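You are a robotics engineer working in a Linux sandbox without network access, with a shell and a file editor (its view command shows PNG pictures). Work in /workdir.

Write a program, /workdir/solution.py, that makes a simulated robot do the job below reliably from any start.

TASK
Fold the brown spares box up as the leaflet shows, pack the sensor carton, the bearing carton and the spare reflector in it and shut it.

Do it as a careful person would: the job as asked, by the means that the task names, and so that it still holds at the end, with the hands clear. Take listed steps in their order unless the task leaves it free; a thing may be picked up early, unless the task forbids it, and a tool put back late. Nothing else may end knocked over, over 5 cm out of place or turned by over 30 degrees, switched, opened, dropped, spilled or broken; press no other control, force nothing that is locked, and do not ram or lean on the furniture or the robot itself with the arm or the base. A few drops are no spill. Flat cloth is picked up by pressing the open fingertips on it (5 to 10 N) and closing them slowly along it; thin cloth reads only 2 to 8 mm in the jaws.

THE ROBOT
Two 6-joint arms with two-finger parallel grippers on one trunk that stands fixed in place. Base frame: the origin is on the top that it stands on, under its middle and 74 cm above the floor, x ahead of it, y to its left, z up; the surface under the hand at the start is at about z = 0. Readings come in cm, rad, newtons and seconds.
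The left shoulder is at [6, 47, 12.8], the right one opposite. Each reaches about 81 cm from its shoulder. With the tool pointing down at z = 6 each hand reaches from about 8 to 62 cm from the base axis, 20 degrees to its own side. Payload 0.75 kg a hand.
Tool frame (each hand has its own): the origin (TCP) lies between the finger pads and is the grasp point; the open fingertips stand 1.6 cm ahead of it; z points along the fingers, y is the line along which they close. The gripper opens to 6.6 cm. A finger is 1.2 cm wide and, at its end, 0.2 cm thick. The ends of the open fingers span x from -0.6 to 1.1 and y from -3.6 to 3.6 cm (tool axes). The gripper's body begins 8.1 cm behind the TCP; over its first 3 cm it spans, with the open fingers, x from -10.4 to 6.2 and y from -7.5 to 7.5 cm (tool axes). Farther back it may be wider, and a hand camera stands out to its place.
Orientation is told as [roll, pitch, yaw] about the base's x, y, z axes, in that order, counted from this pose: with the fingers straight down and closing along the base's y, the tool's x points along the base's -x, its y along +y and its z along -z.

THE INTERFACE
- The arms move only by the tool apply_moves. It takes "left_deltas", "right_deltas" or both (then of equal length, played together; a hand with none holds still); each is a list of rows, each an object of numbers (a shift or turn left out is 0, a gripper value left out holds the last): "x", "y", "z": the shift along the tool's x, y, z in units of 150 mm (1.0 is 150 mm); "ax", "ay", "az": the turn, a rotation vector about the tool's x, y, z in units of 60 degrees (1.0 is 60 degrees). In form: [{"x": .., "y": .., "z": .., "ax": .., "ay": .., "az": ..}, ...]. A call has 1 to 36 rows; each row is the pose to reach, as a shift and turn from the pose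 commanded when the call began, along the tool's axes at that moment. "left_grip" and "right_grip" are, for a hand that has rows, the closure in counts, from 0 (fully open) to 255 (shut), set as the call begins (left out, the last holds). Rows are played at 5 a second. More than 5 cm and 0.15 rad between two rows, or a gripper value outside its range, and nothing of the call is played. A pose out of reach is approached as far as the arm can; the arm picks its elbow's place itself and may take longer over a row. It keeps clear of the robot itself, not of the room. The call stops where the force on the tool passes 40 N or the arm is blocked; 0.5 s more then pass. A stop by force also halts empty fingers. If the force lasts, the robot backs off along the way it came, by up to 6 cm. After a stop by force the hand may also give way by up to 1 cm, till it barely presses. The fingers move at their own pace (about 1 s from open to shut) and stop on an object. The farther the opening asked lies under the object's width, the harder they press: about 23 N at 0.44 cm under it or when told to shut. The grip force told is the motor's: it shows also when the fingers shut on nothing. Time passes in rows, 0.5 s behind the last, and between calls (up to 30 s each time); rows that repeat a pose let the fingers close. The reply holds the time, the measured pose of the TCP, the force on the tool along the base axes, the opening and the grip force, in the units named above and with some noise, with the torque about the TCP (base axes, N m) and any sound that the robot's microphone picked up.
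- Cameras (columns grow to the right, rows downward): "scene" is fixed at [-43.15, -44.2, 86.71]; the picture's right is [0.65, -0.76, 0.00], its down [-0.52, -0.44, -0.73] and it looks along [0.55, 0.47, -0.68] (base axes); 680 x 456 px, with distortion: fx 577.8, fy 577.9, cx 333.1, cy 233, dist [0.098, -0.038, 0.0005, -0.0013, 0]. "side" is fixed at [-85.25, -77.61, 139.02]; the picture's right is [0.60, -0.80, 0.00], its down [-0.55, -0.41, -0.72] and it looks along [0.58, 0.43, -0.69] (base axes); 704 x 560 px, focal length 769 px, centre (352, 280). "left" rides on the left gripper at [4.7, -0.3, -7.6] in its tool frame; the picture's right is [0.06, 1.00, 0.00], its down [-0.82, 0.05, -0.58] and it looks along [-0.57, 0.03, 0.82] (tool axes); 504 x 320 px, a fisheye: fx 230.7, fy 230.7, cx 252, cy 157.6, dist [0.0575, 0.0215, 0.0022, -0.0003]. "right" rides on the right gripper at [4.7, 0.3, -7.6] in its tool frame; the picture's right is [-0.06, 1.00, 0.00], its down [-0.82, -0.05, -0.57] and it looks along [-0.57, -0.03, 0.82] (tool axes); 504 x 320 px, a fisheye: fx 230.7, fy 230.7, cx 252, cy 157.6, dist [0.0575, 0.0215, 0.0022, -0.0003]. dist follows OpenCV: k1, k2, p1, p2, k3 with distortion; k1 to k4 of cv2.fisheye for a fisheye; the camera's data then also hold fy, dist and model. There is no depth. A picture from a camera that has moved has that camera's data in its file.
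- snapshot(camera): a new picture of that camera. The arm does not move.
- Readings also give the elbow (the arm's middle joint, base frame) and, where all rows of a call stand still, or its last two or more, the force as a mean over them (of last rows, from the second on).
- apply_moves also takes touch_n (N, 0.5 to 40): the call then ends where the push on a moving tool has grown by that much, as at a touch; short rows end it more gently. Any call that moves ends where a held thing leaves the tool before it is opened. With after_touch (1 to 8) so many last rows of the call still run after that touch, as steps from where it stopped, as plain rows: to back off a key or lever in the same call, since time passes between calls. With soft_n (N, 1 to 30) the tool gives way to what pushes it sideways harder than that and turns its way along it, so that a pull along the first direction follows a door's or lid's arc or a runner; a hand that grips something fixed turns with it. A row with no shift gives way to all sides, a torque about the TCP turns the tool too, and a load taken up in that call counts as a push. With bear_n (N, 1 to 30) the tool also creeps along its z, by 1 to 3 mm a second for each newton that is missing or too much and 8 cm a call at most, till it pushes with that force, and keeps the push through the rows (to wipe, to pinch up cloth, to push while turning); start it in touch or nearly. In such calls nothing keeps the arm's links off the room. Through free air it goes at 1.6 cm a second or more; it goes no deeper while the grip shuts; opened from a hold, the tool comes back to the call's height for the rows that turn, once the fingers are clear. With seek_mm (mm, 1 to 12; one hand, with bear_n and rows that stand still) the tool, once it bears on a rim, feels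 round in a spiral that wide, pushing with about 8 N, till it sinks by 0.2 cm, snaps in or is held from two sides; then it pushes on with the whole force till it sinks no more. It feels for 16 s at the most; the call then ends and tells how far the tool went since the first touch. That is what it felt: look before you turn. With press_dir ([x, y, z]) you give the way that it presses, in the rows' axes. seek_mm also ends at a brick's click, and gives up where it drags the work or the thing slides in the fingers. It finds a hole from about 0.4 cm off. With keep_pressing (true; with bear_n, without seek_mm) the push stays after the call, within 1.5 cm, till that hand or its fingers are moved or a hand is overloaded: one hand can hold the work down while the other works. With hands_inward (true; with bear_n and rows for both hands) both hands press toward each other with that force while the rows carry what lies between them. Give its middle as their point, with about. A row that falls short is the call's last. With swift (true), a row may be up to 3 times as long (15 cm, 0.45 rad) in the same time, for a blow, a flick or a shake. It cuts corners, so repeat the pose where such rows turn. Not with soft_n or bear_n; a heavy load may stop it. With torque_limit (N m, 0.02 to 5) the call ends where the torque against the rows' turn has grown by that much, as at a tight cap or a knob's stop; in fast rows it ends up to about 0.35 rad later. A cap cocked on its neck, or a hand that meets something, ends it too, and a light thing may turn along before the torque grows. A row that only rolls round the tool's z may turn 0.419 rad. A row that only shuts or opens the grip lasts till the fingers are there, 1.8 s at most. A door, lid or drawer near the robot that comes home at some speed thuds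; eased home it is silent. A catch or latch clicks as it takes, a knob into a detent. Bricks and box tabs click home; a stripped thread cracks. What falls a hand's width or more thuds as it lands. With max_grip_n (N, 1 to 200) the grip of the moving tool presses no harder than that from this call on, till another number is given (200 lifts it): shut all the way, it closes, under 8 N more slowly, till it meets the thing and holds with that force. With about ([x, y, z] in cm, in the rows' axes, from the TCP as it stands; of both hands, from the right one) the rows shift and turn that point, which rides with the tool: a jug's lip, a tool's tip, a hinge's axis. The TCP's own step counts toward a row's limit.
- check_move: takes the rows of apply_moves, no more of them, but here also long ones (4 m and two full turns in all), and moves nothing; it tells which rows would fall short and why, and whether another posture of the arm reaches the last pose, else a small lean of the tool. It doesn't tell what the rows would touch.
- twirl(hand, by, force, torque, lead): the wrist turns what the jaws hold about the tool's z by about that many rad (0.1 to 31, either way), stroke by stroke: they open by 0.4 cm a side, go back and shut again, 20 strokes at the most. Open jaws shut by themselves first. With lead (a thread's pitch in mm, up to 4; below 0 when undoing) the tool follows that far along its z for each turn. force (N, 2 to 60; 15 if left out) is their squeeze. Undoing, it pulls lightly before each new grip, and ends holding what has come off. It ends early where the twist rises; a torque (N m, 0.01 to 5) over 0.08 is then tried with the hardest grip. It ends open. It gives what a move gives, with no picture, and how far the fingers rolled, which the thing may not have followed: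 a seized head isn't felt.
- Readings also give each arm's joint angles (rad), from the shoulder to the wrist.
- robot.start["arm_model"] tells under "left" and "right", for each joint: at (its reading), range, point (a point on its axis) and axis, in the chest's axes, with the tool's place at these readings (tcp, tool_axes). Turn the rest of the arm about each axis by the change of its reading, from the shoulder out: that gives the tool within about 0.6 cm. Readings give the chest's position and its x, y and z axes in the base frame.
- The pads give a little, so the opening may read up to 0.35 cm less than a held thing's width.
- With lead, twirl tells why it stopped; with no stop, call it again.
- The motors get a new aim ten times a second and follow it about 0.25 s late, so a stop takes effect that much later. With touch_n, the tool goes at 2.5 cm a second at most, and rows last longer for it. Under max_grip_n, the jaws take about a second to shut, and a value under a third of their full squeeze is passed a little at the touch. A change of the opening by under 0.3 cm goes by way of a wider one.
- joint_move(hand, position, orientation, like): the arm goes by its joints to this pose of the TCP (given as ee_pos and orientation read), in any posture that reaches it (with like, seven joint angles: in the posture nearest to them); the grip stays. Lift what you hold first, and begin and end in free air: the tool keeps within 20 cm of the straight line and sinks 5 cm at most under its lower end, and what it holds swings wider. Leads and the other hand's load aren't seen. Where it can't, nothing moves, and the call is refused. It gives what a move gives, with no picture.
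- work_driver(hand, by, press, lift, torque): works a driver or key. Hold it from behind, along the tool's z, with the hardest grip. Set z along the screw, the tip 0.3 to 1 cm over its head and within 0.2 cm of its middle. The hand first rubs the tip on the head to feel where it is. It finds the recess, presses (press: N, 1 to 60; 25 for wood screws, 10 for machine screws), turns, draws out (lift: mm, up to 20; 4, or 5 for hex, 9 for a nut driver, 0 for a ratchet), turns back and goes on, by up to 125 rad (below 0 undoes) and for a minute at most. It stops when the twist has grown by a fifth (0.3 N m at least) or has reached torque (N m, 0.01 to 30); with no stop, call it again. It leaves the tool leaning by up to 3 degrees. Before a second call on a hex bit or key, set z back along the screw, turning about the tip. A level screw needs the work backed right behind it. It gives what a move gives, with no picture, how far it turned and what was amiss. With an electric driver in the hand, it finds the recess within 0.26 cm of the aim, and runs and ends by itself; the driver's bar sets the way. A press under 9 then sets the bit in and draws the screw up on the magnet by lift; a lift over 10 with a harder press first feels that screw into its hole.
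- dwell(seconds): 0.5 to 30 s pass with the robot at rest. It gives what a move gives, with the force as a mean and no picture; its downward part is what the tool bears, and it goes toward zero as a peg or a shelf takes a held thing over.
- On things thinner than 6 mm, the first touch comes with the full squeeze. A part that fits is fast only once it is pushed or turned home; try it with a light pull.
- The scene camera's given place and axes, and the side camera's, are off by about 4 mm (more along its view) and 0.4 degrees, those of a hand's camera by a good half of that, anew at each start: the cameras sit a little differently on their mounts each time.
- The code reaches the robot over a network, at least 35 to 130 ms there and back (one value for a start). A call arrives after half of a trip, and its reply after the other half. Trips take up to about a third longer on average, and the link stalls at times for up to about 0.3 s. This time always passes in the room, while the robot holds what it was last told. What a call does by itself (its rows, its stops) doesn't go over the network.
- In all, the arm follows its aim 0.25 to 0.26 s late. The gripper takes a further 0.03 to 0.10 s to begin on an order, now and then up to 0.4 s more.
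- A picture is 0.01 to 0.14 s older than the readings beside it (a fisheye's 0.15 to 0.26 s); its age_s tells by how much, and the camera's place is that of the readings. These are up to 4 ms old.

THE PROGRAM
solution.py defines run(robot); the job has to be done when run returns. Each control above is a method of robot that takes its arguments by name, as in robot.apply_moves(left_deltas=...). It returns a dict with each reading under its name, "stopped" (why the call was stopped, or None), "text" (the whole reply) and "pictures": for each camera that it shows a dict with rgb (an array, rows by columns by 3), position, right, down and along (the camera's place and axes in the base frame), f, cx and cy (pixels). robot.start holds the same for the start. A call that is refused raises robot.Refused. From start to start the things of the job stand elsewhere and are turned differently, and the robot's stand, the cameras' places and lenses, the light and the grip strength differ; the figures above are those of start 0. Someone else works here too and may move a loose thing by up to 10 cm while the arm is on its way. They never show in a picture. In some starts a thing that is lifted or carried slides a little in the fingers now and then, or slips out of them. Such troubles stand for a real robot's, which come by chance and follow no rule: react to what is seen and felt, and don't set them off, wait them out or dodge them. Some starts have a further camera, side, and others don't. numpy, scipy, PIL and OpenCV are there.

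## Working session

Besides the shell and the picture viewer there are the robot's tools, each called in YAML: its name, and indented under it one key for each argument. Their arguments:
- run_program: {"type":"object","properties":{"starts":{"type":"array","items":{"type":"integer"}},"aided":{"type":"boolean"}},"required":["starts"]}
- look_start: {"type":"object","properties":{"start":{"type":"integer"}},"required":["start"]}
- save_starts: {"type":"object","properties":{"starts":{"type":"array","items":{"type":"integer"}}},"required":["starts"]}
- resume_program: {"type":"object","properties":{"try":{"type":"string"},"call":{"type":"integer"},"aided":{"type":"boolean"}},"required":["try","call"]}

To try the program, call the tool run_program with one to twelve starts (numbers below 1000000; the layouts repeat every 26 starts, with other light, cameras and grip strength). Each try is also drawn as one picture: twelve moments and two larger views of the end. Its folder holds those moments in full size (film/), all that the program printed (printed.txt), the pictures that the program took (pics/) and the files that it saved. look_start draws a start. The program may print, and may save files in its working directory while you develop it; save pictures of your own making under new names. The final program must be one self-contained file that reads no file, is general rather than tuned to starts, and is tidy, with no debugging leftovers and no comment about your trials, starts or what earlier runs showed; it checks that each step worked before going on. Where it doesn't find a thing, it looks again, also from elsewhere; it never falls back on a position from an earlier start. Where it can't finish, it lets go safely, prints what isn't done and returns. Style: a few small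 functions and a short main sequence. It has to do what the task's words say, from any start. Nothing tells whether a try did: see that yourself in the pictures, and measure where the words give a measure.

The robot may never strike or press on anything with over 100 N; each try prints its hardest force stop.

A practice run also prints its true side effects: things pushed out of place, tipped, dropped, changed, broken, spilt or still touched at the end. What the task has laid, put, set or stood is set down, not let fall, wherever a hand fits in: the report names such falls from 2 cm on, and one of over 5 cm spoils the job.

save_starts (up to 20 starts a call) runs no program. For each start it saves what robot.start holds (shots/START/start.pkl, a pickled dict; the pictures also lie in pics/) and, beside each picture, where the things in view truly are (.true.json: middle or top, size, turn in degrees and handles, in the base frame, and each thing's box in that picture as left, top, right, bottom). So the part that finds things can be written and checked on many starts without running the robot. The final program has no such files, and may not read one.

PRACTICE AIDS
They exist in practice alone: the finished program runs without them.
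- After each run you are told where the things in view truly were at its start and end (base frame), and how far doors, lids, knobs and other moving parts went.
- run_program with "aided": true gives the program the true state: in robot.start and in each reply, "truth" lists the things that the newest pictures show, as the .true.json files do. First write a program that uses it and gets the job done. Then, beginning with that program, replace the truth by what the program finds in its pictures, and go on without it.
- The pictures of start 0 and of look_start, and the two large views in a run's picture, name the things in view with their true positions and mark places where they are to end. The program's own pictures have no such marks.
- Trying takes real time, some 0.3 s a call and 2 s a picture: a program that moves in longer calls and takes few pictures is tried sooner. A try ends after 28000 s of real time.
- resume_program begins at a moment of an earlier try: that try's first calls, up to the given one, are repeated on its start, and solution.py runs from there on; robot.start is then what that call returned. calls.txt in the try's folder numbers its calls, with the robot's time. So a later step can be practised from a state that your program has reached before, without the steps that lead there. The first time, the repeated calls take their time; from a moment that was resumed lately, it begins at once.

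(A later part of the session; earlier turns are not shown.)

```bash
cd /workdir && cat src/a_arm.py src/b_hand.py
```

```text
"""Folds the spares box as its leaflet shows, packs the three spares and shuts the lid.

Lengths are in cm, forces in N, joint angles in rad and all other angles in degrees.
"""
import re

import cv2
import numpy as np
from scipy.spatial.transform import Rotation

X, Y, Z = np.eye(3)
DOWN = np.diag([-1.0, 1.0, -1.0])


class Failed(Exception):
    """A step didn't work out."""


def cos(a):
    return np.cos(np.radians(a))


def sin(a):
    return np.sin(np.radians(a))


def turned(vector):
    return cv2.Rodrigues(np.asarray(vector, float))[0]


def turn_of(R):
    return Rotation.from_matrix(R).as_rotvec()


def rx(a):
    return turned(np.radians(a) * X)


def ry(a):
    return turned(np.radians(a) * Y)


def rz(a):
    return turned(np.radians(a) * Z)


# ---------------------------------------------------------------------------------------------- the arms

SHOULDER = {'left': np.array([6.0, 47.0, 12.8]), 'right': np.array([6.0, -47.0, 12.8])}
UPPER, BEND, FORE, HAND = np.hypot(6, 30), np.arctan2(6, 30), 30.0, 19.97
LOWEST, HIGHEST = np.array([-3, -1.78, 0.3, -3, 0.1, -3.05]), np.array([3, 1.2, 3.05, 3, 2.17, 3.05])
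TIP, OPEN = np.array([0.3, 0.0, 1.6]), 6.6
STIFFNESS = np.array([65, 180, 130, 65, 125, 10.0])
SAG, FRICTION, LOAD_FRICTION, PLAY = np.array([[0, 13.7, 6.4, 31, 21.7, 0], [4.5, 1.9, 0, 3.4, 2, 5.6],
                                               [0, 7.1, 9.6, 7.4, 5.9, 0], [3, 0, 0, 6, 3, 2]]) / 1000


def links(q):
    """Upper arm, forearm, tool axes and joint axes at these joint angles."""
    waist = turned(q[0] * Z)
    elbow = waist @ turned((q[1] + q[2]) * Y)
    rolled = elbow @ turned(q[3] * Z)
    R = rolled @ turned(q[4] * Y) @ turned(q[5] * Z)
    axes = np.array([Z, waist @ Y, waist @ Y, elbow @ Z, rolled @ Y, R @ Z])
    return UPPER * waist @ turned((q[1] + BEND) * Y) @ Z, FORE * elbow @ Z, R, axes


def forward(side, q):
    upper, fore, R, _ = links(q)
    return SHOULDER[side] + upper + fore + HAND * R @ Z, R


def inverse(side, p, R):
    wrist = p - HAND * R @ Z - SHOULDER[side]
    fold = np.arccos(np.clip((wrist @ wrist - UPPER ** 2 - FORE ** 2) / (2 * UPPER * FORE), -1, 1))
    waist = np.arctan2(wrist[1], wrist[0])
    lean = np.arctan2(np.hypot(*wrist[:2]), wrist[2]) - np.arctan2(FORE * np.sin(fold), UPPER + FORE * np.cos(fold))
    M = (turned(waist * Z) @ turned((lean + fold) * Y)).T @ R
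    return np.array([waist, lean - BEND, fold + BEND, np.arctan2(M[1, 2], M[0, 2]),
                     np.arccos(np.clip(M[2, 2], -1, 1)), np.arctan2(M[2, 1], -M[2, 0])])


def lead(q, way, wrench):
    """How far the soft joints must be aimed past q to stand there, moving this way and pushing so."""
    upper, fore, R, axes = links(q)
    beyond = np.outer([1, 1, 0, 0, 0, 0], upper), np.outer([1, 1, 1, 0, 0, 0], fore)
    weight = (np.cross(beyond[0] / 30 + beyond[1] / 31.5 + R @ [-0.03, 0, 0.214], -Z) * axes).sum(1)
    torque = np.cross(axes, sum(beyond) + R @ (HAND * Z + TIP)) @ wrench[:3] / 100 + axes @ wrench[3:]
    return torque / STIFFNESS - SAG * weight + way * (PLAY + FRICTION + LOAD_FRICTION * np.abs(weight))


def pose(tip, R=np.eye(3), finger=0.0, push=(0, 0, 0)):
    """A pose of the fingertips' middle, turned by R from straight down, with the wrench it exerts.

    The point that stands at tip and pushes lies finger cm along the tool's y."""
    R = R @ DOWN
    return np.array(tip, float) - finger * R @ Y, R, np.r_[push, np.cross(finger * R @ Y, push) / 100]


def between(a, b, share):
    return a[0] + share * (b[0] - a[0]), a[1] @ turned(share * turn_of(a[1].T @ b[1])), a[2] + share * (b[2] - a[2])


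class Hand:
    """One arm. Poses are true ones: its joint offsets, sag and friction are made up for."""

    def __init__(self, job, side):
        self.job, self.side, self.way, self.wrench = job, side, np.zeros(6), np.zeros(6)
        self.read(job.robot.start)
        self.aim, self.q = (self.told[0] + 0.55 * Z, self.told[1]), self.joints()

    def read(self, reply):
        R = Rotation.from_euler('xyz', reply[self.side + '_orientation']).as_matrix() @ DOWN
        self.told = np.array(reply[self.side + '_ee_pos'], float), R
        self.gap, self.squeeze = reply[self.side + '_opening'], reply[self.side + '_grasp_force']
        self.load = reply[self.side + '_force'][2]

    def joints(self):
        return inverse(self.side, *self.told) - PLAY * self.way

    def offset(self):
        return self.job.belief.state[OFFSET[self.side]]

    def tip(self, finger=0):
        """Where the middle of the fingertips is, or (+1, -1) one of them."""
        p, R = forward(self.side, self.joints() + self.offset())
        return p + R @ (TIP + finger * self.gap / 2 * Y)

    def goal(self):
        p, R = forward(self.side, self.q + self.offset())
        return p + R @ TIP, R, self.wrench

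    def solve(self, goal):
        return inverse(self.side, goal[0] - goal[1] @ TIP, goal[1]) - self.offset()

    def reaches(self, goal, margin=0.0):
        q = self.solve(goal)
        return ((LOWEST + margin < q) & (q < HIGHEST - margin)).all()

    def near(self, tip, R):
        """The free pose at tip, drawn toward the middle of the arm's range as far as it takes to reach it."""
        out = (tip - SHOULDER[self.side]) * [1, 1, 0]
        pull = out * (35 / np.linalg.norm(out) - 1)
        goals = [(tip + share * pull, R, np.zeros(6)) for share in np.linspace(0, 1, 30)]
        return next((goal for goal in goals if self.reaches(goal, 0.02)), goals[0])

    def rows(self, goals):
        """The rows of one call that lead through these poses."""
        (p0, R0), rows = self.aim, []
        for goal in goals:
            q = self.solve(goal)
            self.way, self.q, self.wrench = np.clip(self.way + (q - self.q) / 0.004, -1, 1), q, goal[2]
            p, R = forward(self.side, q + lead(q, self.way, self.wrench))
            shift, turn = p - self.aim[0], turn_of(self.aim[1].T @ R)
            share = 1 / max(1, np.linalg.norm(shift) / 4.8, np.linalg.norm(turn) / 0.145)
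            self.aim = p, R = self.aim[0] + share * shift, self.aim[1] @ turned(share * turn)
            row = np.r_[R0.T @ (p - p0) / 15, turn_of(R0.T @ R) / np.radians(60)]
            rows.append(dict(zip(('x', 'y', 'z', 'ax', 'ay', 'az'), row.tolist())))
        return rows

    def settle(self, load=0.0):
        """Works out from the readings what the motors aim at, in free air or borne up by a load."""
        self.q, self.wrench = self.joints(), np.zeros(6)
        self.aim = forward(self.side, self.q + lead(self.q, self.way, np.r_[-load * Z, 0, 0, 0]))

    def softness(self):
        """How far the fingertips yield upward per newton."""
        free, pressed = (forward(self.side, self.q + lead(self.q, 0, np.r_[f * Z, 0, 0, 0]))[0] for f in (0, 1))
        return (pressed - free)[2]

    def go(self, *goals, **how):
        """Moves through the poses; a long roll takes the way round that the wrist allows."""
        goals = list(goals or [self.goal()])
        q = self.solve(goals[0])
        if abs(q[5] - self.q[5]) > 2:
            goals.insert(0, ((self.goal()[0] + goals[0][0]) / 2, links((q + self.q) / 2)[2], self.wrench))
        return self.job.move({self: goals}, **how)

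    def grip(self, gap, squeeze=200, rows=4):
        """Opens or shuts the jaws where they are."""
        self.go(*[self.goal()] * rows, gap=gap, squeeze=squeeze)

    def back_off(self, distance, **how):
        tip, R, _ = self.goal()
        self.go(self.near(tip - distance * R @ Z, R), **how)

    def over(self, goal, height, **how):
        """Travels at this height at least to above the pose, and down to it."""
        ends = [self.near(np.r_[tip[:2], max(tip[2], height)], R) for tip, R, _ in (self.goal(), goal)]
        if self.goal()[0][2] < height - 1:
            self.go(ends[0])
        self.go(ends[1], goal, **how)

    def park(self):
        if np.linalg.norm(self.goal()[0] - PARK[self.side][0]) > 4:
            self.over(PARK[self.side], 20)
            self.settle()


PARK = {'left': pose([32, 45, 22]), 'right': pose([27, -40, 24], rz(20))}
```

```bash
cd /workdir && cat src/c_eye.py src/d_job.py
```

```text
# ---------------------------------------------------------------------------------------------- the box's shape
# The box's frame lies in the middle of its floor, with the front wall toward +y and the lid toward -y.

CARD = 0.3


def blank():
    """Per panel: its parent, the flat way outward over its crease, how far out that lies, and its outline."""
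    def whole(*half):
        return list(half) + [(-x, y) for x, y in half[::-1]]

    panels = {'floor': (None, Y, -8.15, whole((8.65, 8.15), (8.65, -8.15))),
              'front': ('floor', Y, 8.15, whole((8.65, 12.95), (8.65, 8.15))),
              'top': ('front', Y, 12.95, whole((8.4, 13.65), (8.4, 12.95))),
              'inner': ('top', Y, 13.65, whole((8.15, 18.35), (8.4, 13.65))),
              'back': (None, -Y, 8.15, whole((8.65, -8.15), (8.65, -12.95))),
              'lid': ('back', -Y, 12.95, whole((8.25, -12.95), (8.25, -28.25))),
              'flap': ('lid', -Y, 28.25, whole((7.7, -28.25), (6.5, -32.25)))}
    for s in (1, -1):
        for name, parent, way, crease, outline in (
                ('side', 'floor', s * X, 8.65, [(8.65, 7.8), (13.45, 7.8), (13.45, -7.8), (8.65, -7.8)]),
                ('front ear', ('side', s), Y, 7.8, [(8.95, 7.8), (8.95, 13.8), (12.2, 13.8), (13.3, 11.8), (13.3, 7.8)]),
                ('back ear', ('side', s), -Y, 7.8, [(8.95, -7.8), (13.3, -7.8), (13.3, -11.3), (12.2, -13.2), (8.95, -13.2)]),
                ('tab', 'inner', Y, 18.35, [(3.1, 18.35), (3.3, 18.6), (6.3, 18.6), (6.5, 18.35)]),
                ('wing', 'lid', s * X, 8.25, [(8.25, -13.45), (9.3, -13.85), (10.3, -14.9), (11.3, -16.4),
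                                              (12.17, -18), (12.17, -26.1), (8.25, -27.65)])):
            panels[name, s] = parent, way, crease, [(s * x, y) for x, y in outline[::s]]
    return panels


def walls(outline):
    """The half spaces (normal, distance) that bound a flat panel."""
    corners = np.pad(outline, ((0, 0), (0, 1)))
    normals = np.cross(Z, np.roll(corners, -1, 0) - corners)
    normals /= np.linalg.norm(normals, axis=1)[:, None]
    return np.r_[normals, [Z, -Z]], np.r_[(normals * corners).sum(1), CARD, 0]


def rims():
    """Points along the upper and lower rim of all panels: panel, place, normal of the cut, normal of the face."""
    points = []
    for i, (_, _, _, outline) in enumerate(PANELS.values()):
        for a, b, normal in zip(np.array(outline), np.roll(outline, -1, 0), WALLS[i][0]):
            n = int(np.linalg.norm(b - a) / 0.6)
            points += [(i, np.r_[a + (b - a) * (k + 0.5) / n, z], normal, face)
                       for k in range(n) for z, face in ((CARD, Z), (0, -Z))]
    return [np.array(column) for column in zip(*points)]


PANELS = blank()
WALLS = [walls(panel[3]) for panel in PANELS.values()]
RIM_PANEL, RIM_POINT, RIM_CUT, RIM_FACE = rims()
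FOLD = {name: 3 + i for i, name in enumerate(PANELS)}


def frames(state):
    """Rotations and shifts that take each flat panel to its place; state is x, y, yaw and the fold angles."""
    placed = {None: (rz(state[2]), np.r_[state[:2], 0])}
    for name, (parent, way, crease, _) in PANELS.items():
        R, t = placed[parent]
        fold, hinge = turned(np.radians(state[FOLD[name]]) * np.array([way[1], -way[0], 0])), crease * way + CARD / 2 * Z
        placed[name] = R @ fold, t + R @ (hinge - fold @ hinge)
    return [np.array(column) for column in zip(*(placed[name] for name in PANELS))]


def covered(state, eye, rays):
    """Which of these rays from the eye meet the box."""
    hit = np.zeros(len(rays), bool)
    for R, t, (normals, distances) in zip(*frames(state), WALLS):
        normals = normals @ R.T
        rate = normals @ rays.T + 1e-9
        reach = (distances - normals @ (eye - t))[:, None] / rate
        hit |= np.where(rate < 0, reach, 0).max(0) < np.where(rate > 0, reach, np.inf).min(0)
    return hit


def silhouette(state, eye):
    """The rim points that the eye sees against the background, their places, and the ways along and outward."""
    R, t = (part[RIM_PANEL] for part in frames(state))
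    point, cut, face = (np.einsum('nij,nj->ni', R, v) for v in (RIM_POINT, RIM_CUT, RIM_FACE))
    ray, along = point + t - eye, np.cross(cut, face)
    out = np.cross(along, ray)
    out *= (np.sign((out * (cut + face)).sum(1)) / np.linalg.norm(out, axis=1))[:, None]
    i = np.flatnonzero((ray * cut).sum(1) * (ray * face).sum(1) < 0)
    for gap in (0.05, 0.5):
        i = i[~covered(state, eye, ray[i] + gap * out[i])]
    return i, (point + t)[i], along[i], out[i]


# ---------------------------------------------------------------------------------------------- seeing

def project(picture, camera, points):
    """Pixels of base-frame points, for a camera (place, axes) with the picture's lens."""
    x, y, z = np.moveaxis((points - camera[0]) @ camera[1], -1, 0)
    k = picture.get('dist', np.zeros(5))
    if picture.get('model') == 'fisheye':
        r = np.hypot(x, y) + 1e-9
        a = np.arctan2(r, z)
        u, v = np.array([x, y]) * a * np.polyval([k[3], k[2], k[1], k[0], 1], a * a) / r
    else:
        x, y = np.clip([x / z, y / z], -1, 1)
        r = x * x + y * y
        u, v = np.array([x, y]) * np.polyval([k[4], k[1], k[0], 1], r)
        u, v = u + 2 * k[2] * x * y + k[3] * (r + 2 * x * x), v + 2 * k[3] * x * y + k[2] * (r + 2 * y * y)
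    return np.stack([picture['cx'] + picture['f'] * u, picture['cy'] + picture.get('fy', picture['f']) * v], -1)


def sample(image, pixels):
    return cv2.remap(image, pixels.astype(np.float32), None, cv2.INTER_LINEAR)


def card_and_bench(picture):
    """Per pixel the redness, and +1 for card, -1 for the green bench, 0 for anything else."""
    r, g, b = cv2.split(cv2.GaussianBlur(picture['rgb'].astype(np.float32), (0, 0), 0.8))
    light = r + g + b + 30
    red, warm = (r - g) / light, (r - b) / light
    greenish = (red < -0.02) & (g > b)
    bench_red, bench_warm = (np.median(red[greenish]), np.median(warm[greenish])) if greenish.mean() > 0.02 else (-0.06, 0)
    card = (red > bench_red + 0.04) & ((warm > bench_warm + 0.06) | (r > 248)) & (light > 170)
    return red, card.astype(np.float32) - ((red < bench_red + 0.03) & (light > 140))


def find_edges(picture, camera, state, reach):
    """For the silhouette's points: rim index, pixel of the card's edge within reach, its normal; and how many
    points the picture contradicts."""
    red, kind = picture['kinds']
    i, points, along, out = silhouette(state, camera[0])
    pixel = project(picture, camera, points)
    normal = (project(picture, camera, points + 0.05 * along) - pixel)[:, ::-1] * [1, -1]
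    outward = np.sign(((project(picture, camera, points + 0.05 * out) - pixel) * normal).sum(1))
    normal *= (outward / np.linalg.norm(normal, axis=1))[:, None]
    steps = np.arange(-reach - 4, reach + 4.1, 0.5)
    red, kind = (sample(image, pixel[:, None] + steps[:, None] * normal[:, None]) for image in (red, kind))
    score = (red[:, 5:-11] - red[:, 11:-5]) * (kind[:, 1:-15] > 0.5) * (kind[:, 15:-1] < -0.5)
    best = (score / (1 + (steps[8:-8] / reach) ** 2)).argmax(1)
    ramp = np.take_along_axis(red, best[:, None] + np.arange(1, 16), 1)
    ramp = (ramp - ramp[:, -1:]) / (ramp[:, :1] - ramp[:, -1:] + 1e-9)
    edge = pixel + (steps[best] + 0.25 + ramp.clip(0, 1).sum(1) / 2)[:, None] * normal
    found, middle = score.max(1) > 0.02, len(steps) // 2
    return i[found], edge[found], normal[found], ((kind[:, middle - 8] < -0.5) | (kind[:, middle + 8] > 0.5)).sum()


SHAPE = 3 + len(PANELS)
MOUNT = {name: slice(SHAPE + 6 * i, SHAPE + 6 * i + 6) for i, name in enumerate(('left', 'right', 'scene'))}
OFFSET = {name: slice(SHAPE + 18 + 6 * i, SHAPE + 24 + 6 * i) for i, name in enumerate(('left', 'right'))}
SLACK = slice(SHAPE + 30, SHAPE + 36)


class Belief:
    """A Kalman filter over the box's place and folds, the cameras' mounts and the arms' joint offsets."""

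    def __init__(self):
        spread = np.r_[np.zeros(SHAPE), np.repeat([0.07, 0.004, 0.07, 0.004, 0.5, 0.008], 3), np.full(12, 0.035), np.zeros(6)]
        self.state, self.spread = np.zeros(len(spread)), np.diag(spread ** 2)

    def doubt(self, index, spread):
        """Forgets all about these values but their mean."""
        index = np.arange(len(self.state))[index]
        self.spread[index, :] = self.spread[:, index] = 0
        self.spread[index, index] = np.square(spread)

    def camera(self, picture, state=None):
        """Where the picture's camera truly was: place and axes."""
        state, name = self.state if state is None else state, picture['name']
        place, axes, R = picture['position'], np.c_[picture['right'], picture['down'], picture['along']], np.eye(3)
        if name in SHOULDER:
            told_p, told_R = picture['told']
            p, R = forward(name, picture['joints'] + state[OFFSET[name]] + state[SLACK])
            place, axes = p + R @ told_R.T @ (place - told_p), R @ told_R.T @ axes
        return place + R @ state[MOUNT[name]][:3], axes @ turned(state[MOUNT[name]][3:])

    def seat_camera(self, picture):
        """Finds how a hand's camera sits on its mount from the corners of the open fingertips."""
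        camera = self.camera(picture, np.zeros_like(self.state))
        p, R = forward(picture['name'], picture['joints'])
        x, y = np.mgrid[-0.7:0.71:0.02, -0.7:0.71:0.02]
        wedge = 1 - ((y > 0) & (x < -0.24 * y)).astype(np.float32)
        x, y = np.mgrid[-1.4:1.41:0.02, -1.4:1.41:0.02]
        rows, shifts = [], []
        for s in (1, -1):
            corner = np.array([0.9, 3.32 * s, 1.6])
            patch = p + (corner + np.stack([x, s * y, 0 * x], -1)) @ R.T
            match = cv2.matchTemplate(sample(picture['rgb'].mean(2, np.float32), project(picture, camera, patch)),
                                      wedge, cv2.TM_CCOEFF_NORMED)
            if match.max() < 0.9:
                return False
            ray = corner - R.T @ (camera[0] - p)
            rows += [[-1, 0, ray[0] / ray[2]], [0, -1, ray[1] / ray[2]]]
            shifts += list((np.array(np.unravel_index(match.argmax(), match.shape)) * 0.02 - 0.7) * [1, s])
        self.state[MOUNT[picture['name']]][:3] = np.linalg.lstsq(rows, shifts, rcond=None)[0]
        return True

    def search(self, pictures, yaws):
        """Puts the box, folded as believed, where it explains these pictures best."""
        x, y = np.mgrid[-25:60, -75:45]
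        bench, best = np.stack([x, y, 0 * x], -1), -np.inf
        views = [(c[0], sample(p['kinds'][1], project(p, c, bench))) for p in pictures for c in [self.camera(p)]]
        trial = self.state.copy()
        trial[:2] = np.round(trial[:2])
        for trial[2] in yaws:
            score = sum(cv2.filter2D(kind - 0.2 * (kind > 0), -1, covered(trial, eye, bench.reshape(-1, 3) - eye).reshape(x.shape).astype(np.float32),
                                     anchor=(int(trial[1]) + 75, int(trial[0]) + 25), borderType=cv2.BORDER_CONSTANT)
                        for eye, kind in views)
            score[(x < 0) | (x > 35)] = -np.inf
            if score.max() > best:
                best, self.state[:3] = score.max(), (x.flat[score.argmax()], y.flat[score.argmax()], trial[2])

    def scan(self, pictures, fold, angles):
        """Sets a fold to that of the angles at which its edges show best; the believed one wins a tie."""
        believed, scores = self.state[FOLD[fold]], []
        for self.state[FOLD[fold]] in angles:
            edges = [find_edges(picture, self.camera(picture), self.state, 3) for picture in pictures]
            scores.append(sum(len(found) - wrong for found, _, _, wrong in edges))
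        self.state[FOLD[fold]] = angles[np.argmax(scores - np.abs(np.array(angles) - believed) / 20)]

    def fit(self, pictures, reaches=(16, 8, 4, 3)):
        """Takes the pictures' edges in. Gives how many agree, and their share of those that can be judged."""
        self.state[SLACK] = 0
        self.doubt(SLACK, [0.003, 0.003, 0.003, 0.005, 0.004, 0.006])
        free = np.flatnonzero(np.diag(self.spread) > 0)
        prior, known = self.state[free], np.linalg.inv(self.spread[np.ix_(free, free)])
        nudges = np.diag(np.sqrt(np.diag(self.spread)) / 1000)[free]

        def misses(state):
            R, t = frames(state)
            points = np.einsum('nij,nj->ni', R[RIM_PANEL], RIM_POINT) + t[RIM_PANEL]
            return np.concatenate([((project(picture, self.camera(picture, state), points[i]) - edge) * normal).sum(1)
                                   for picture, (i, edge, normal, _) in zip(pictures, edges)])

        for reach in reaches:
            edges = [find_edges(picture, self.camera(picture), self.state, reach) for picture in pictures]
            miss, step = misses(self.state), np.zeros(len(free))
            slope = np.array([(misses(self.state + nudge) - miss) / nudge.sum() for nudge in nudges]).T
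            for scale in np.geomspace(reach, max(reach / 6, 1.2), 8):
                weight = 0.3 / scale / (1 + ((miss + slope @ step) / scale) ** 2) ** 2
                total = known + slope.T * weight @ slope
                step = np.linalg.solve(total, known @ (prior - self.state[free]) - slope.T * weight @ miss)
            self.state[free] += step
        self.spread[np.ix_(free, free)] = np.linalg.inv(total)
        agree = (np.abs(miss + slope @ step) < 2).sum()
        return agree, agree / max(agree + sum(edge[3] for edge in edges), 1)

    def track(self, pictures, unsure):
        """Follows the box in new pictures, and searches for it if it has gone. Tells whether it was found."""
        state, spread = self.state, self.spread
        for lost in (False, True):
            self.state = state.copy()
            if lost:
                self.search(pictures, state[2] + np.arange(-60, 61, 5))
            for scanned in (False, True):
                self.spread = spread.copy()
                self.state[SHAPE:] = state[SHAPE:]
                self.doubt(slice(0, SHAPE), np.r_[1.5, 1.5, 6, np.where(self.state[3:SHAPE] > 3, 4, 0)])
                self.doubt([FOLD[fold] for fold in unsure], 4 if scanned else 20)
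                agree, share = self.fit(pictures, (6, 4, 3) if scanned else (16, 8, 4))
                for fold in () if scanned else unsure:
                    self.state[FOLD[fold]] = state[FOLD[fold]]
                    self.scan(pictures, fold, unsure[fold])
            if agree > 30 and share > 0.75:
                return True
        self.state, self.spread = state, spread
        return False


class Job:
    """The robot, its two hands and what is known of the box."""

    def __init__(self, robot):
        self.robot, self.belief, self.clicks = robot, Belief(), 0
        self.left, self.right = Hand(self, 'left'), Hand(self, 'right')

    def take(self, reply):
        self.left.read(reply)
        self.right.read(reply)
        self.clicks += sum(line.count('click') for line in reply['text'].split('\n') if line.startswith('heard'))
        return reply

    def wait(self, seconds):
        self.take(self.robot.dwell(seconds=seconds))

    def move(self, goals, step=2.5, turn=0.1, gap=None, squeeze=200):
        """Leads the hands through their poses in step. Tells whether all that they held stayed in the jaws."""
        paths = {hand: [hand.goal()] for hand in goals}
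        for ends in zip(*goals.values()):
            legs = [(path, path[-1], end) for path, end in zip(paths.values(), ends)]
            n = max(int(np.linalg.norm(change) / most) + 1 for _, a, b in legs
                    for change, most in ((b[0] - a[0], step), (turn_of(a[1].T @ b[1]), turn), (b[2] - a[2], 3)))
            for path, a, b in legs:
                path += [between(a, b, (k + 1) / n) for k in range(n)]
        if not all(hand.reaches(goal) for hand in goals for goal in goals[hand]):
            raise Failed('a pose is out of reach')
        grips = {} if gap is None else {hand.side + '_grip': round(255 * (1 - gap / OPEN)) for hand in goals}
        done, kept = 1, True
        while done < len(path):
            rows = {hand.side + '_deltas': hand.rows(paths[hand][done:done + 36]) for hand in goals}
            reply = self.take(self.robot.apply_moves(**rows, **grips, **({'max_grip_n': squeeze} if grips else {})))
            done += 36
            if reply['stopped'] or 'short by' in reply['text']:
                for hand in goals:
                    hand.settle(0.72 * hand.load)
                if 'left the tool' not in reply['text']:
                    raise Failed(reply['stopped'] or 'a move fell short')
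                row = re.search(r'stopped in row (\d+)', reply['text'])
                done, kept = done - 36 + int(row[1]) if row else done, False
        return kept

    def angle(self, fold):
        return self.belief.state[FOLD[fold]]

    def expect(self, angles):
        for fold, angle in angles.items():
            self.belief.state[FOLD[fold]] = angle

    def place(self):
        return self.belief.state[:3].copy()

    def at(self, tip, R=np.eye(3), finger=0.0, push=(0, 0, 0), place=None):
        """A pose given in the frame of the box, where it is or at another place (x, y, yaw)."""
        x, y, yaw = self.place() if place is None else place
        return pose(rz(yaw) @ tip + [x, y, 0], rz(yaw) @ R, finger, rz(yaw) @ push)

    def in_box(self, point):
        x, y, yaw = self.place()
        return rz(-yaw) @ (point - np.array([x, y, 0]))

    def picture(self, hand=None):
        """A new picture of a hand's camera, or of the scene camera."""
        name = hand.side if hand else 'scene'
        picture = dict(self.robot.snapshot(camera=name)['pictures'][name], name=name)
        if hand:
            picture.update(told=hand.told, joints=hand.joints())
        return dict(picture, kinds=card_and_bench(picture))

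    def view(self, hand, goal, height=0):
        """A picture from this pose, with the jaws open and the arm at rest."""
        hand.over(goal, height, gap=OPEN)
        self.wait(0.5)
        hand.settle()
        return self.picture(hand)

    def look(self, hand, tip, R, unsure=None):
        """Finds the box anew from a pose in its frame; unsure gives the angles that some folds may have."""
        for rise in (0, 0, 6, 12):
            before = self.place()
            pictures = [self.view(hand, self.at(tip + rise * Z, R), tip[2]), self.picture()]
            if self.belief.track(pictures, unsure or {}) and (np.abs(self.place() - before) < [3, 3, 12]).all():
                return
        raise Failed('the box was not recognised')
```

```bash
cd /workdir && cat src/e_fold.py
```

```text
# ---------------------------------------------------------------------------------------------- getting ready
# Work places (x, y, yaw) at which both arms reach the part of the box that is being worked on.

FLAT_PLACE, EAR_PLACE, FRONT_PLACE = (16.5, -17.5, 0), (20.2, -16.8, 0), (18, -13, 0)
TURN_PLACE, TIP_PLACE, PACK_PLACE = (14.5, -18.5, -12), (10.5, -18.5, -65), (19.5, -6.7, 0)
SIDES, WINGS = [('side', 1), ('side', -1)], [('wing', 1), ('wing', -1)]
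EARS = [('front ear', 1), ('back ear', 1), ('back ear', -1), ('front ear', -1)]
ANY_ANGLE, PRESS, UPRIGHT = np.arange(0, 101, 4), 12, 88


def find_blank(job):
    """Finds the flat blank with the scene camera, or else with the help of the right hand's camera."""
    belief, pictures = job.belief, [job.picture()]
    belief.state[:3] = FLAT_PLACE
    for y in (-28, -12, None):
        state, spread = belief.state.copy(), belief.spread.copy()
        belief.search(pictures, np.arange(-180, 180, 5))
        belief.doubt(slice(0, 3), [1.5, 1.5, 5])
        agree, share = belief.fit(pictures)
        if agree > 50 and share > 0.75:
            return
        belief.state, belief.spread = state, spread
        if y:
            pictures = [job.view(job.right, pose([18, y, 24], rz(90)), 20), job.picture()]
    raise Failed('the blank was not found')


def calibrate(job, views):
    """Learns the joint offsets and camera mounts from pictures of the blank, which must lie still meanwhile."""
    find_blank(job)
    belief = job.belief
    state, spread = belief.state.copy(), belief.spread.copy()
    shares = []
    for hand in job.right, job.left:
        pictures = [job.view(hand, goal) for goal in views[hand.side]]
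        hand.park()
        if not belief.state[MOUNT[hand.side]].any():
            any(belief.seat_camera(picture) for picture in pictures)
        shares += [belief.fit([picture], (40, 28, 16, 8, 4, 3))[1] for picture in pictures]
    scene = job.picture()
    found, _, _, wrong = find_edges(scene, belief.camera(scene), belief.state, 2)
    if min(shares) > 0.65 and wrong < 0.2 * len(found):
        return True
    belief.state, belief.spread = state, spread


def is_at(job, place, within=(1.2, 1.2, 4)):
    return (np.abs(job.place() - place) < within).all()


def slide_blank(job):
    """Slides the flat blank to its work place under a fingertip of each hand."""
    job.left.park()
    job.look(job.right, np.array([2, -2, 15]), rz(90))
    if is_at(job, FLAT_PLACE):
        return True
    start, end = job.place(), np.array(FLAT_PLACE)
    front = min(([-6, 16], [0, 16], [6, 16], [11, 11]), key=lambda p: np.linalg.norm(job.at([*p, 0])[0] - [20, 5, 0]))
    back = max(([0, -7], [6, -7]), key=lambda p: -abs(job.at([*p, 0])[0][0] - 19))
    spots = {job.left: np.r_[front, CARD], job.right: np.r_[back, CARD]}
    lean = {job.right: rx(5), job.left: next((rx(-a) for a in (5, 12, 20) if all(
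        job.left.reaches(pose(job.at(spots[job.left] + 8 * Z, place=p)[0], rx(-a)), 0.15) for p in (start, end))), rx(-28))}

    def on(hand, share, height=0, force=0):
        here, ahead = (job.at(spots[hand], place=start + s * (end - start))[0] for s in (share, share + 0.01))
        pull = (ahead - here) / (np.linalg.norm(ahead - here) + 1e-3) * (share > 0)
        return pose(here + height * Z, lean[hand], push=force * (0.4 * pull - Z))

    job.right.go(on(job.right, 0, 8), gap=0)
    job.left.go(on(job.left, 0, 8), gap=0)
    job.move({hand: [on(hand, 0, 1)] for hand in spots})
    job.move({hand: [on(hand, 0, 0, 1), on(hand, 0, 0, 5)] for hand in spots}, step=0.4)
    job.move({hand: [on(hand, share, 0, 5) for share in np.linspace(0.1, 1, 10)] for hand in spots}, step=0.7)
    job.move({hand: [on(hand, 1, 0), on(hand, 1, 8)] for hand in spots})
    job.belief.state[:3] = end


# ---------------------------------------------------------------------------------------------- folding

def look_at_floor(job, unsure=()):
    job.look(job.right, np.array([0, -3, 15]), rz(90), dict.fromkeys(unsure, ANY_ANGLE))


def hold_down(job, hand, spot, R, force):
    """Presses the shut fingertips on a spot of the box."""
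    hand.over(job.at(spot + Z, R), spot[2] + 9, gap=0)
    hand.go(job.at(spot, R, push=-2 * Z), job.at(spot, R, push=-force * Z), step=0.4)


class Pinch:
    """The right hand astride a side's crease: its inner finger holds the floor down, the outer one folds."""

    def __init__(self, job, s):
        self.job, self.hand, self.s, self.foot, self.level = job, job.right, s, np.array([7.65 * s, 0, CARD]), 0

    def pose(self, roll, gap, down=0.0, inward=0.0, shift=0):
        R = ry(self.s * (self.level - roll)) @ rz(90)
        return self.job.at(self.foot + shift, R, self.s * gap / 2, -down * Z - inward * self.s * X)

    def finger(self, which):
        """Where the inner (1) or the outer (-1) fingertip is."""
        return self.job.in_box(self.hand.tip(which * self.s))

    def bear(self):
        """Presses the inner finger on the card, and corrects the card's height if the force is far off."""
        hand = self.hand
        hand.go(self.pose(0, OPEN, PRESS), step=0.3, turn=0.02)
        self.foot[2] += 0.6 * (hand.load - np.clip(hand.load, PRESS, PRESS + 8)) * hand.softness()

    def seat(self):
        """Feels for the bench with the outer finger, then presses the inner one on the card beside it."""
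        hand, beyond = self.hand, OPEN * self.s * X - CARD * Z
        hand.go(*(self.pose(-7, -OPEN, shift=beyond + height * Z) for height in (7, 1)), gap=OPEN, squeeze=9)
        hand.settle()
        hand.go(self.pose(-7, -OPEN, 3, shift=beyond), step=0.4)
        bench = self.finger(-1)[2]
        self.foot[2] = bench + CARD
        hand.go(self.pose(0, OPEN, shift=0.3 * Z), self.pose(0, OPEN), self.pose(0, OPEN, PRESS), step=0.3)
        self.foot = self.finger(1)
        for gain in 1, 0.7:
            self.level += gain * np.degrees((self.finger(-1)[2] - bench) / OPEN)
            self.bear()

    def stroke(self, rest, give, squeeze, roll):
        """Nips the side, which stands at the angle rest, and rolls it up. Tells whether it stayed in the jaws."""
        hand, clamp = self.hand, rest > 33
        gap = 0.8 if clamp else 4.8 * cos(rest) + 0.6
        least = max(gap - give, 0)
        hand.go(*(self.pose(0, g, PRESS) for g in np.linspace(OPEN, gap, int((OPEN - gap) / 1.2) + 3)),
                *[self.pose(0, gap, PRESS, 3)] * 3, gap=least, squeeze=squeeze)
        gap = hand.gap
        if gap < least + 0.1:
            return False
        hand.go(*(self.pose(a, gap, PRESS, 3) for a in np.r_[0, np.linspace(0, roll, 8)]), turn=0.06)
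        self.job.wait(8 if clamp else 3)
        gap = hand.gap
        if gap < least + 0.1:
            return False
        if clamp:
            hand.go(*(self.pose(a, gap, 6) for a in np.linspace(roll, 0, 6)))
            return True
        hand.go(*(self.pose(roll, g, 6) for g in np.linspace(gap, OPEN, int((OPEN - gap) / 1.2) + 2)), gap=OPEN, squeeze=squeeze)
        hand.go(*(self.pose(a, OPEN, 6) for a in np.linspace(roll, 0, 4)[1:]))
        self.bear()
        return True

    def leave(self):
        tip, R, _ = self.hand.goal()
        self.hand.go((tip + 0.7 * Z, R, np.zeros(6)))
        self.hand.go(*[self.hand.goal()] * 4, self.pose(0, OPEN, shift=7 * Z - self.s * X), gap=OPEN)


def fold_side(job, side):
    """Folds up a side in ever larger strokes, since it springs back after each."""
    look_at_floor(job, [side])
    if job.angle(side) > 73:
        return True
    if side[1] < 0:
        carry(job, EAR_PLACE)
    pinch = Pinch(job, side[1])
    pinch.seat()
    for needed_below, *stroke in (14, 0, 1, 9, 13), (18, 5, 2, 9, 44), (34, 23, 2.5, 14, 44), (90, 39, 1, 20, 54):
        if job.angle(side) < needed_below and not pinch.stroke(*stroke):
            break
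    else:
        job.expect({side: 78})
    pinch.leave()


def carry(job, *places):
    """Slides the box through these places by its far side."""
    if not is_at(job, places[-1]):
        grip, R = np.array([8.9, 0, 2.8]), ry(6) @ rz(90)
        job.right.over(job.at(grip, R), 9, gap=3.5)
        job.right.grip(0)
        job.right.go(*(job.at(grip, R, place=place) for leg in zip((job.place(), *places), places)
                       for place in np.linspace(*leg, 5)[1:]), step=1, turn=0.05)
        job.belief.state[:3] = places[-1]
        job.right.grip(3.5)
        look_at_floor(job)
    return is_at(job, places[-1])


def fold_ear(job, fold):
    """Clamps an ear and twists it inward, while the left hand holds the blank down."""
    look_at_floor(job)
    hand, sx, sy = job.right, fold[1], PANELS[fold][1][1]
    most, rest = 151, 88
    spot = np.array([7 if fold == EARS[-1] else -6.5, 16.5, 0.4])
    if np.linalg.norm(job.in_box(job.left.tip()) - spot) > 3:
        hand.go(job.at([0, -8, 14], rz(60)))
        hold_down(job, job.left, spot, rx(-30), 10)

    def on(angle, height=0, down=1):
        tip = [sx * (8.65 - 3.5 * sin(angle)), sy * (7.8 + 3.5 * cos(angle)), 2.6 + height]
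        return job.at(tip, rz(sx * sy * (angle - 90)), push=-down * Z)

    if sx * sy > 0:
        hand.go(job.at([0, -2, 11], rz(0)))
    hand.go(on(job.angle(fold), 5, 0), on(job.angle(fold), 0, 0), gap=4)
    hand.grip(0)
    if hand.gap < 0.1:
        raise Failed('the ear was missed')
    hand.go(*(on(angle) for angle in np.linspace(job.angle(fold), most, 16)))
    job.wait(8)
    held = hand.gap > 0.1
    job.expect({fold: rest if held else rest / 2})
    hand.go(*(on(angle) for angle in np.linspace(most, rest, 5)))
    hand.go(*[on(rest, 0, 0)] * 3, on(rest, 6, 0), gap=3)
    return held


def tipped(job, grip, crease, angle, down=0.0, place=None):
    """The pose of a hand that holds the box at grip, when the box is tipped about a crease of its floor."""
    hinge = np.array([0, crease, CARD / 2])
    return job.at(hinge + rx(angle) @ (grip - hinge), rx(angle), push=-down * min(1, 0.3 + abs(angle) / 15) * Z, place=place)


def crease_front(job):
    """Breaks the front wall's crease by tipping the box forward onto it."""
    job.left.park()
    look_at_floor(job, ['front'])
    if job.angle('front') > 15:
        return True
    carry(job, TURN_PLACE, TIP_PLACE)
    hand, grip = job.right, np.array([-5.15, 7.8, 2.6])
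    hand.over(job.at(grip), 9, gap=3)
    hand.grip(0)
    hand.go(*(tipped(job, grip, 8.15, angle, 5) for angle in np.linspace(0, -45, 10)))
    job.wait(8)
    hand.go(*(tipped(job, grip, 8.15, angle, 3) for angle in np.linspace(-40, 0, 9)))
    hand.go(*[job.at(grip)] * 3, job.at(grip + 7 * Z), gap=3)
    job.expect({'front': 23})


def spoke(angle):
    """The direction that rises by this angle from the box's +y."""
    return np.array([0, cos(angle), sin(angle)])


def hold_side(job, s):
    """Clamps a side so that it stands upright, and presses the box to the bench."""
    hand, grip, R = job.right, np.array([8.65 * s, -2.5, 1.8]), ry(-10 * s) @ rx(26) @ rz(90)
    hand.go(job.at(grip + [0, -3, 7], R), job.at(grip + [s, -2, 4], R), job.at(grip + 0.3 * s * X, R), gap=5)
    hand.go(*[job.at(grip, R)] * 6, gap=0)
    hand.go(job.at(grip, R, push=-10 * Z))


def leave_side(job):
    tip, R, _ = job.right.goal()
    job.right.go(*[(tip, R, np.zeros(6))] * 3, gap=4)
    job.right.back_off(8)


def roll_front(job):
    """Raises the front wall, rolls its top and the inner wall over the ears and squeezes them together."""
    hand, job.clicks = job.left, 0
    job.right.over(job.at([0, -12, 12], rx(26) @ rz(90)), 12)
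    job.look(hand, np.array([0, 20, 16]), rx(-10) @ rz(-90), {'front': ANY_ANGLE})
    hand.go(job.at([0, 24, 14], rx(-28)), gap=0)
    hold_side(job, 1)

    def finger(tip, lean, gap, push=(0, 0, 0)):
        return job.at(tip, rx(-lean), -gap / 2, push)

    foot, top, rim = np.array([[0, 8.15, 0.15], [0, 8.1, 4.95], [0, 7.45, 4.95]])
    hand.go(finger([0, 19.3, 7], 28, 0), finger([0, 17.5, 2.6], 28, 0))
    hand.go(*(finger(foot + 8.6 * spoke(a), 28, 0, 2 * spoke(a + 90) - cos(a) * spoke(a))
              for a in np.linspace(18, 85, 8)), step=0.8)
    job.expect({'front': 50})
    hand.go(*(finger(foot + 8.7 * spoke(88), 28, gap, -2 * Y) for gap in (0, 1.2, 2.4, 3.6, 4.6, 5.2, 5.2)), gap=5.2)
    hand.go(*(finger(top + 4 * spoke(a), 28, 5.2, 5 * spoke(a + 90) - Y) for a in range(100, 173, 6)), step=0.2)
    leave_side(job)
    hold_side(job, -1)
    job.wait(2)
    leave_side(job)
    job.right.go(job.at([0, -15, 15], rx(10) @ rz(90)))
    hand.go(finger(top + 4 * spoke(172), 4, 5.2, -5 * Z - Y))
    for angles in (175, 190), (200, 210), (220, 230), (240, 250):
        gaps = [1.1 - 3.3 * cos(a) + 0.6 * (a < 195) for a in angles]
        hand.go(*(finger(rim + 3.3 * spoke(a), 4, gap, -5 * Z) for a, gap in zip(angles, gaps)), step=0.4, gap=gaps[-1])
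    hand.go(*(finger([0, 8.3 - gap, 0.9], 2, gap, -3 * Z) for gap in (1.6, 1.2, 1.1, 1.1)), gap=0)
    for _ in range(20):
        job.wait(5)
        if hand.gap < 0.92:
            break
    job.wait(8)
    rolled = 0.6 < hand.gap < 0.92
    hand.go(*[job.at([0, 7.9, 1.3], rx(-2))] * 3, job.at([0, 7.9, 9], rx(-2)), gap=3)
    job.expect({'front': 90, 'top': 80, 'inner': 100, **dict.fromkeys(SIDES + EARS, 89)} if rolled else {'top': 50})
    return rolled


def latch_front(job):
    """Presses on the wall top till both tabs are heard to click into their slots."""
    hand, R = job.left, rx(-10) @ rz(-90)
    job.look(hand, np.array([0, 12, 16]), R)
    hand.go(job.at([0, 7.6, 7], R), gap=0)
    for force in 3, 8, 14:
        if job.clicks < 2:
            hand.go(*[job.at([0, 7.6, 5.1], R, push=-force * Z)] * 5, step=0.4)
    hand.go(job.at([0, 8, 10], R))
    return job.clicks >= 2


def fold_back(job):
    """Folds the back wall by taking the box by its front wall and standing it on its back."""
    hand, grip = job.right, np.array([0, 7.8, 2.2])
    job.left.park()
    look_at_lid(job)
    if job.angle('back') > 24:
        return True
    hand.go(job.at(grip + 14 * Z), job.at(grip), gap=4)
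    hand.grip(0, rows=5)
    if not 0.5 < hand.gap < 1.4:
        raise Failed('the front wall was missed')
    hand.go(tipped(job, grip, -8.15, 3), tipped(job, grip, -8.15, 3, 0, PACK_PLACE), step=1)
    job.belief.state[:3] = PACK_PLACE
    job.expect({'back': 40})
    hand.go(*(tipped(job, grip, -8.15, angle, 4) for angle in np.linspace(3, 96, 13)))
    job.wait(8)
    hand.go(*(tipped(job, grip, -8.15, angle) for angle in np.linspace(84, 0, 8)))
    hand.go(*[job.at(grip)] * 3, job.at(grip + 18 * Z), gap=4)


def look_at_lid(job, unsure=()):
    job.look(job.right, np.array([0, -10, 22]), rz(90), dict.fromkeys(('back', *unsure), ANY_ANGLE))


def steady_box(job):
    """Holds the box by the left fingertips on the top of its front wall."""
    spot = np.array([0, 7.8, 5.05])
    if np.linalg.norm(job.in_box(job.left.tip()) - spot) > 2:
        hold_down(job, job.left, spot, rx(-30), 6)


def along_lid(distance, slope, x=0.0):
    """A point of the back wall and lid, which rise in line from the floor's back crease."""
    return np.array([x, -8.15, CARD / 2]) + distance * spoke(180 - slope)


def raise_lid(job, x, edge, depth, R, rear):
    """Lifts the lid upright by its far edge at x, with the rear finger, and clamps it that deep under the edge."""
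    hand, slope, gap = job.right, job.angle('back'), 4.5

    def on(slope, depth, gap, shift=0):
        return job.at(along_lid(edge, slope, x) - depth * R @ Z - CARD / 2 * Y + shift, R, rear * gap / 2)

    hand.over(on(slope, 3, gap, -1.5 * Y), 22, gap=gap)
    hand.go(*(on(s, d, gap) for s, d in np.linspace((slope, 3), (UPRIGHT, depth), 8)), step=1)
    hand.go(*(on(UPRIGHT, depth, gap) for gap in (4.5, 3.5, 2.3, 1.1, CARD, CARD, CARD)), gap=0)
    if hand.gap < 0.1:
        raise Failed('the lid was missed')


def fold_wing(job, wing):
    """Clamps a wing of the upright lid and twists it inward."""
    look_at_lid(job, [wing])
    if job.angle(wing) > 78:
        return True
    hand, s, lean = job.right, wing[1], ry(15)

    def on(angle, height=0):
        R = rz(90 + s * (angle - 90))
        return job.at(along_lid(18.2, UPRIGHT, 8.25 * s) + R @ (3.3 * X + (height - 2.2) * lean @ Z), R @ lean)

    steady_box(job)
    raise_lid(job, 11.55 * s, 18.2, 2.2, rz(90 - 90 * s) @ lean, -s)
    for a in (10, 40, 70, 100, 130):
        hand.go(*(on(angle) for angle in (a, a + 10, a + 20)))
    job.wait(8)
    job.expect({wing: 86})
    hand.go(*(on(angle) for angle in np.linspace(140, 88, 5)))
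    hand.go(*[on(88)] * 5, on(88, 7), gap=3)


def fold_flap(job):
    """Clamps the flap of the upright lid and bends it by laying the lid back."""
    look_at_lid(job, ['flap'])
    if job.angle('flap') > 62:
        return True
    hand = job.right

    def on(slope, angle, height=0):
        R = rx(90 - slope - angle)
        return job.at(along_lid(20.1, slope) + (1.2 + height) * R @ Z, R)

    steady_box(job)
    raise_lid(job, 0, 24.1, 2.8, np.eye(3), -1)
    for way in np.linspace((UPRIGHT, 0), (10, 138), 16).reshape(4, 4, 2):
        hand.go(*(on(*angles) for angles in way), step=1.5)
    job.wait(8)
    job.expect({'flap': 76})
    hand.go(on(20, 100), on(30, 76))
    hand.go(*[on(30, 76)] * 4, on(30, 76, 8), gap=4)


def shut_lid(job):
    """Swings the lid over with the right hand while the left one steadies the box and then tucks the flap in."""
    left, right, lean = job.left, job.right, rx(28) @ rz(90)
    foot, hinge = np.array([[0, -8.15, 0.15], [0, -8.15, 4.95]])

    def on_lid(angle):
        return job.at(hinge + 8 * spoke(90 - angle) + 0.5 * spoke(180 - angle), lean, push=3 * spoke(-angle))

    look_at_lid(job)
    right.go(job.at([0, -12, 24], rz(90)), job.at([0, -22, 24], rz(90)), gap=0)
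    steady_box(job)
    right.go(*(job.at([0, -27, z], rx(10) @ rz(90)) for z in (20, 9)))
    right.go(*(job.at(foot + 20.8 * spoke(180 - a) - 2.5 * Z, rx(a / 3.2) @ rz(90)) for a in (40, 50, 60, 70, 80, 88)),
             job.at(hinge + 8 * Z - 0.7 * Y, lean), step=1)
    right.go(*(on_lid(a) for a in range(10, 51, 10)), step=0.5)
    left.go(job.at([0, 11, 8], rx(-30)), step=1)
    right.go(*(on_lid(a) for a in (60, 70, 74)), step=0.5)
    left.go(*(job.at([0, y, 7.2], rx(-30)) for y in (8.5, 7.6, 6.8, 6.8)), step=0.4)
    right.go(on_lid(80), on_lid(84), step=0.3)
    left.go(job.at([0, 10, 8], rx(-30)), step=0.4)
    right.go(on_lid(88), on_lid(91), job.at(hinge + 8 * Y + 0.3 * Z, lean, push=-5 * Z), step=0.3)
    job.wait(8)
    right.go(job.at([0, 0, 7], lean), step=0.4)
    job.expect({'back': 89, 'lid': 90, 'flap': 89, **dict.fromkeys(WINGS, 89)})
    left.park()
    look_at_floor(job, ['lid'])
    return job.angle('lid') > 84
```

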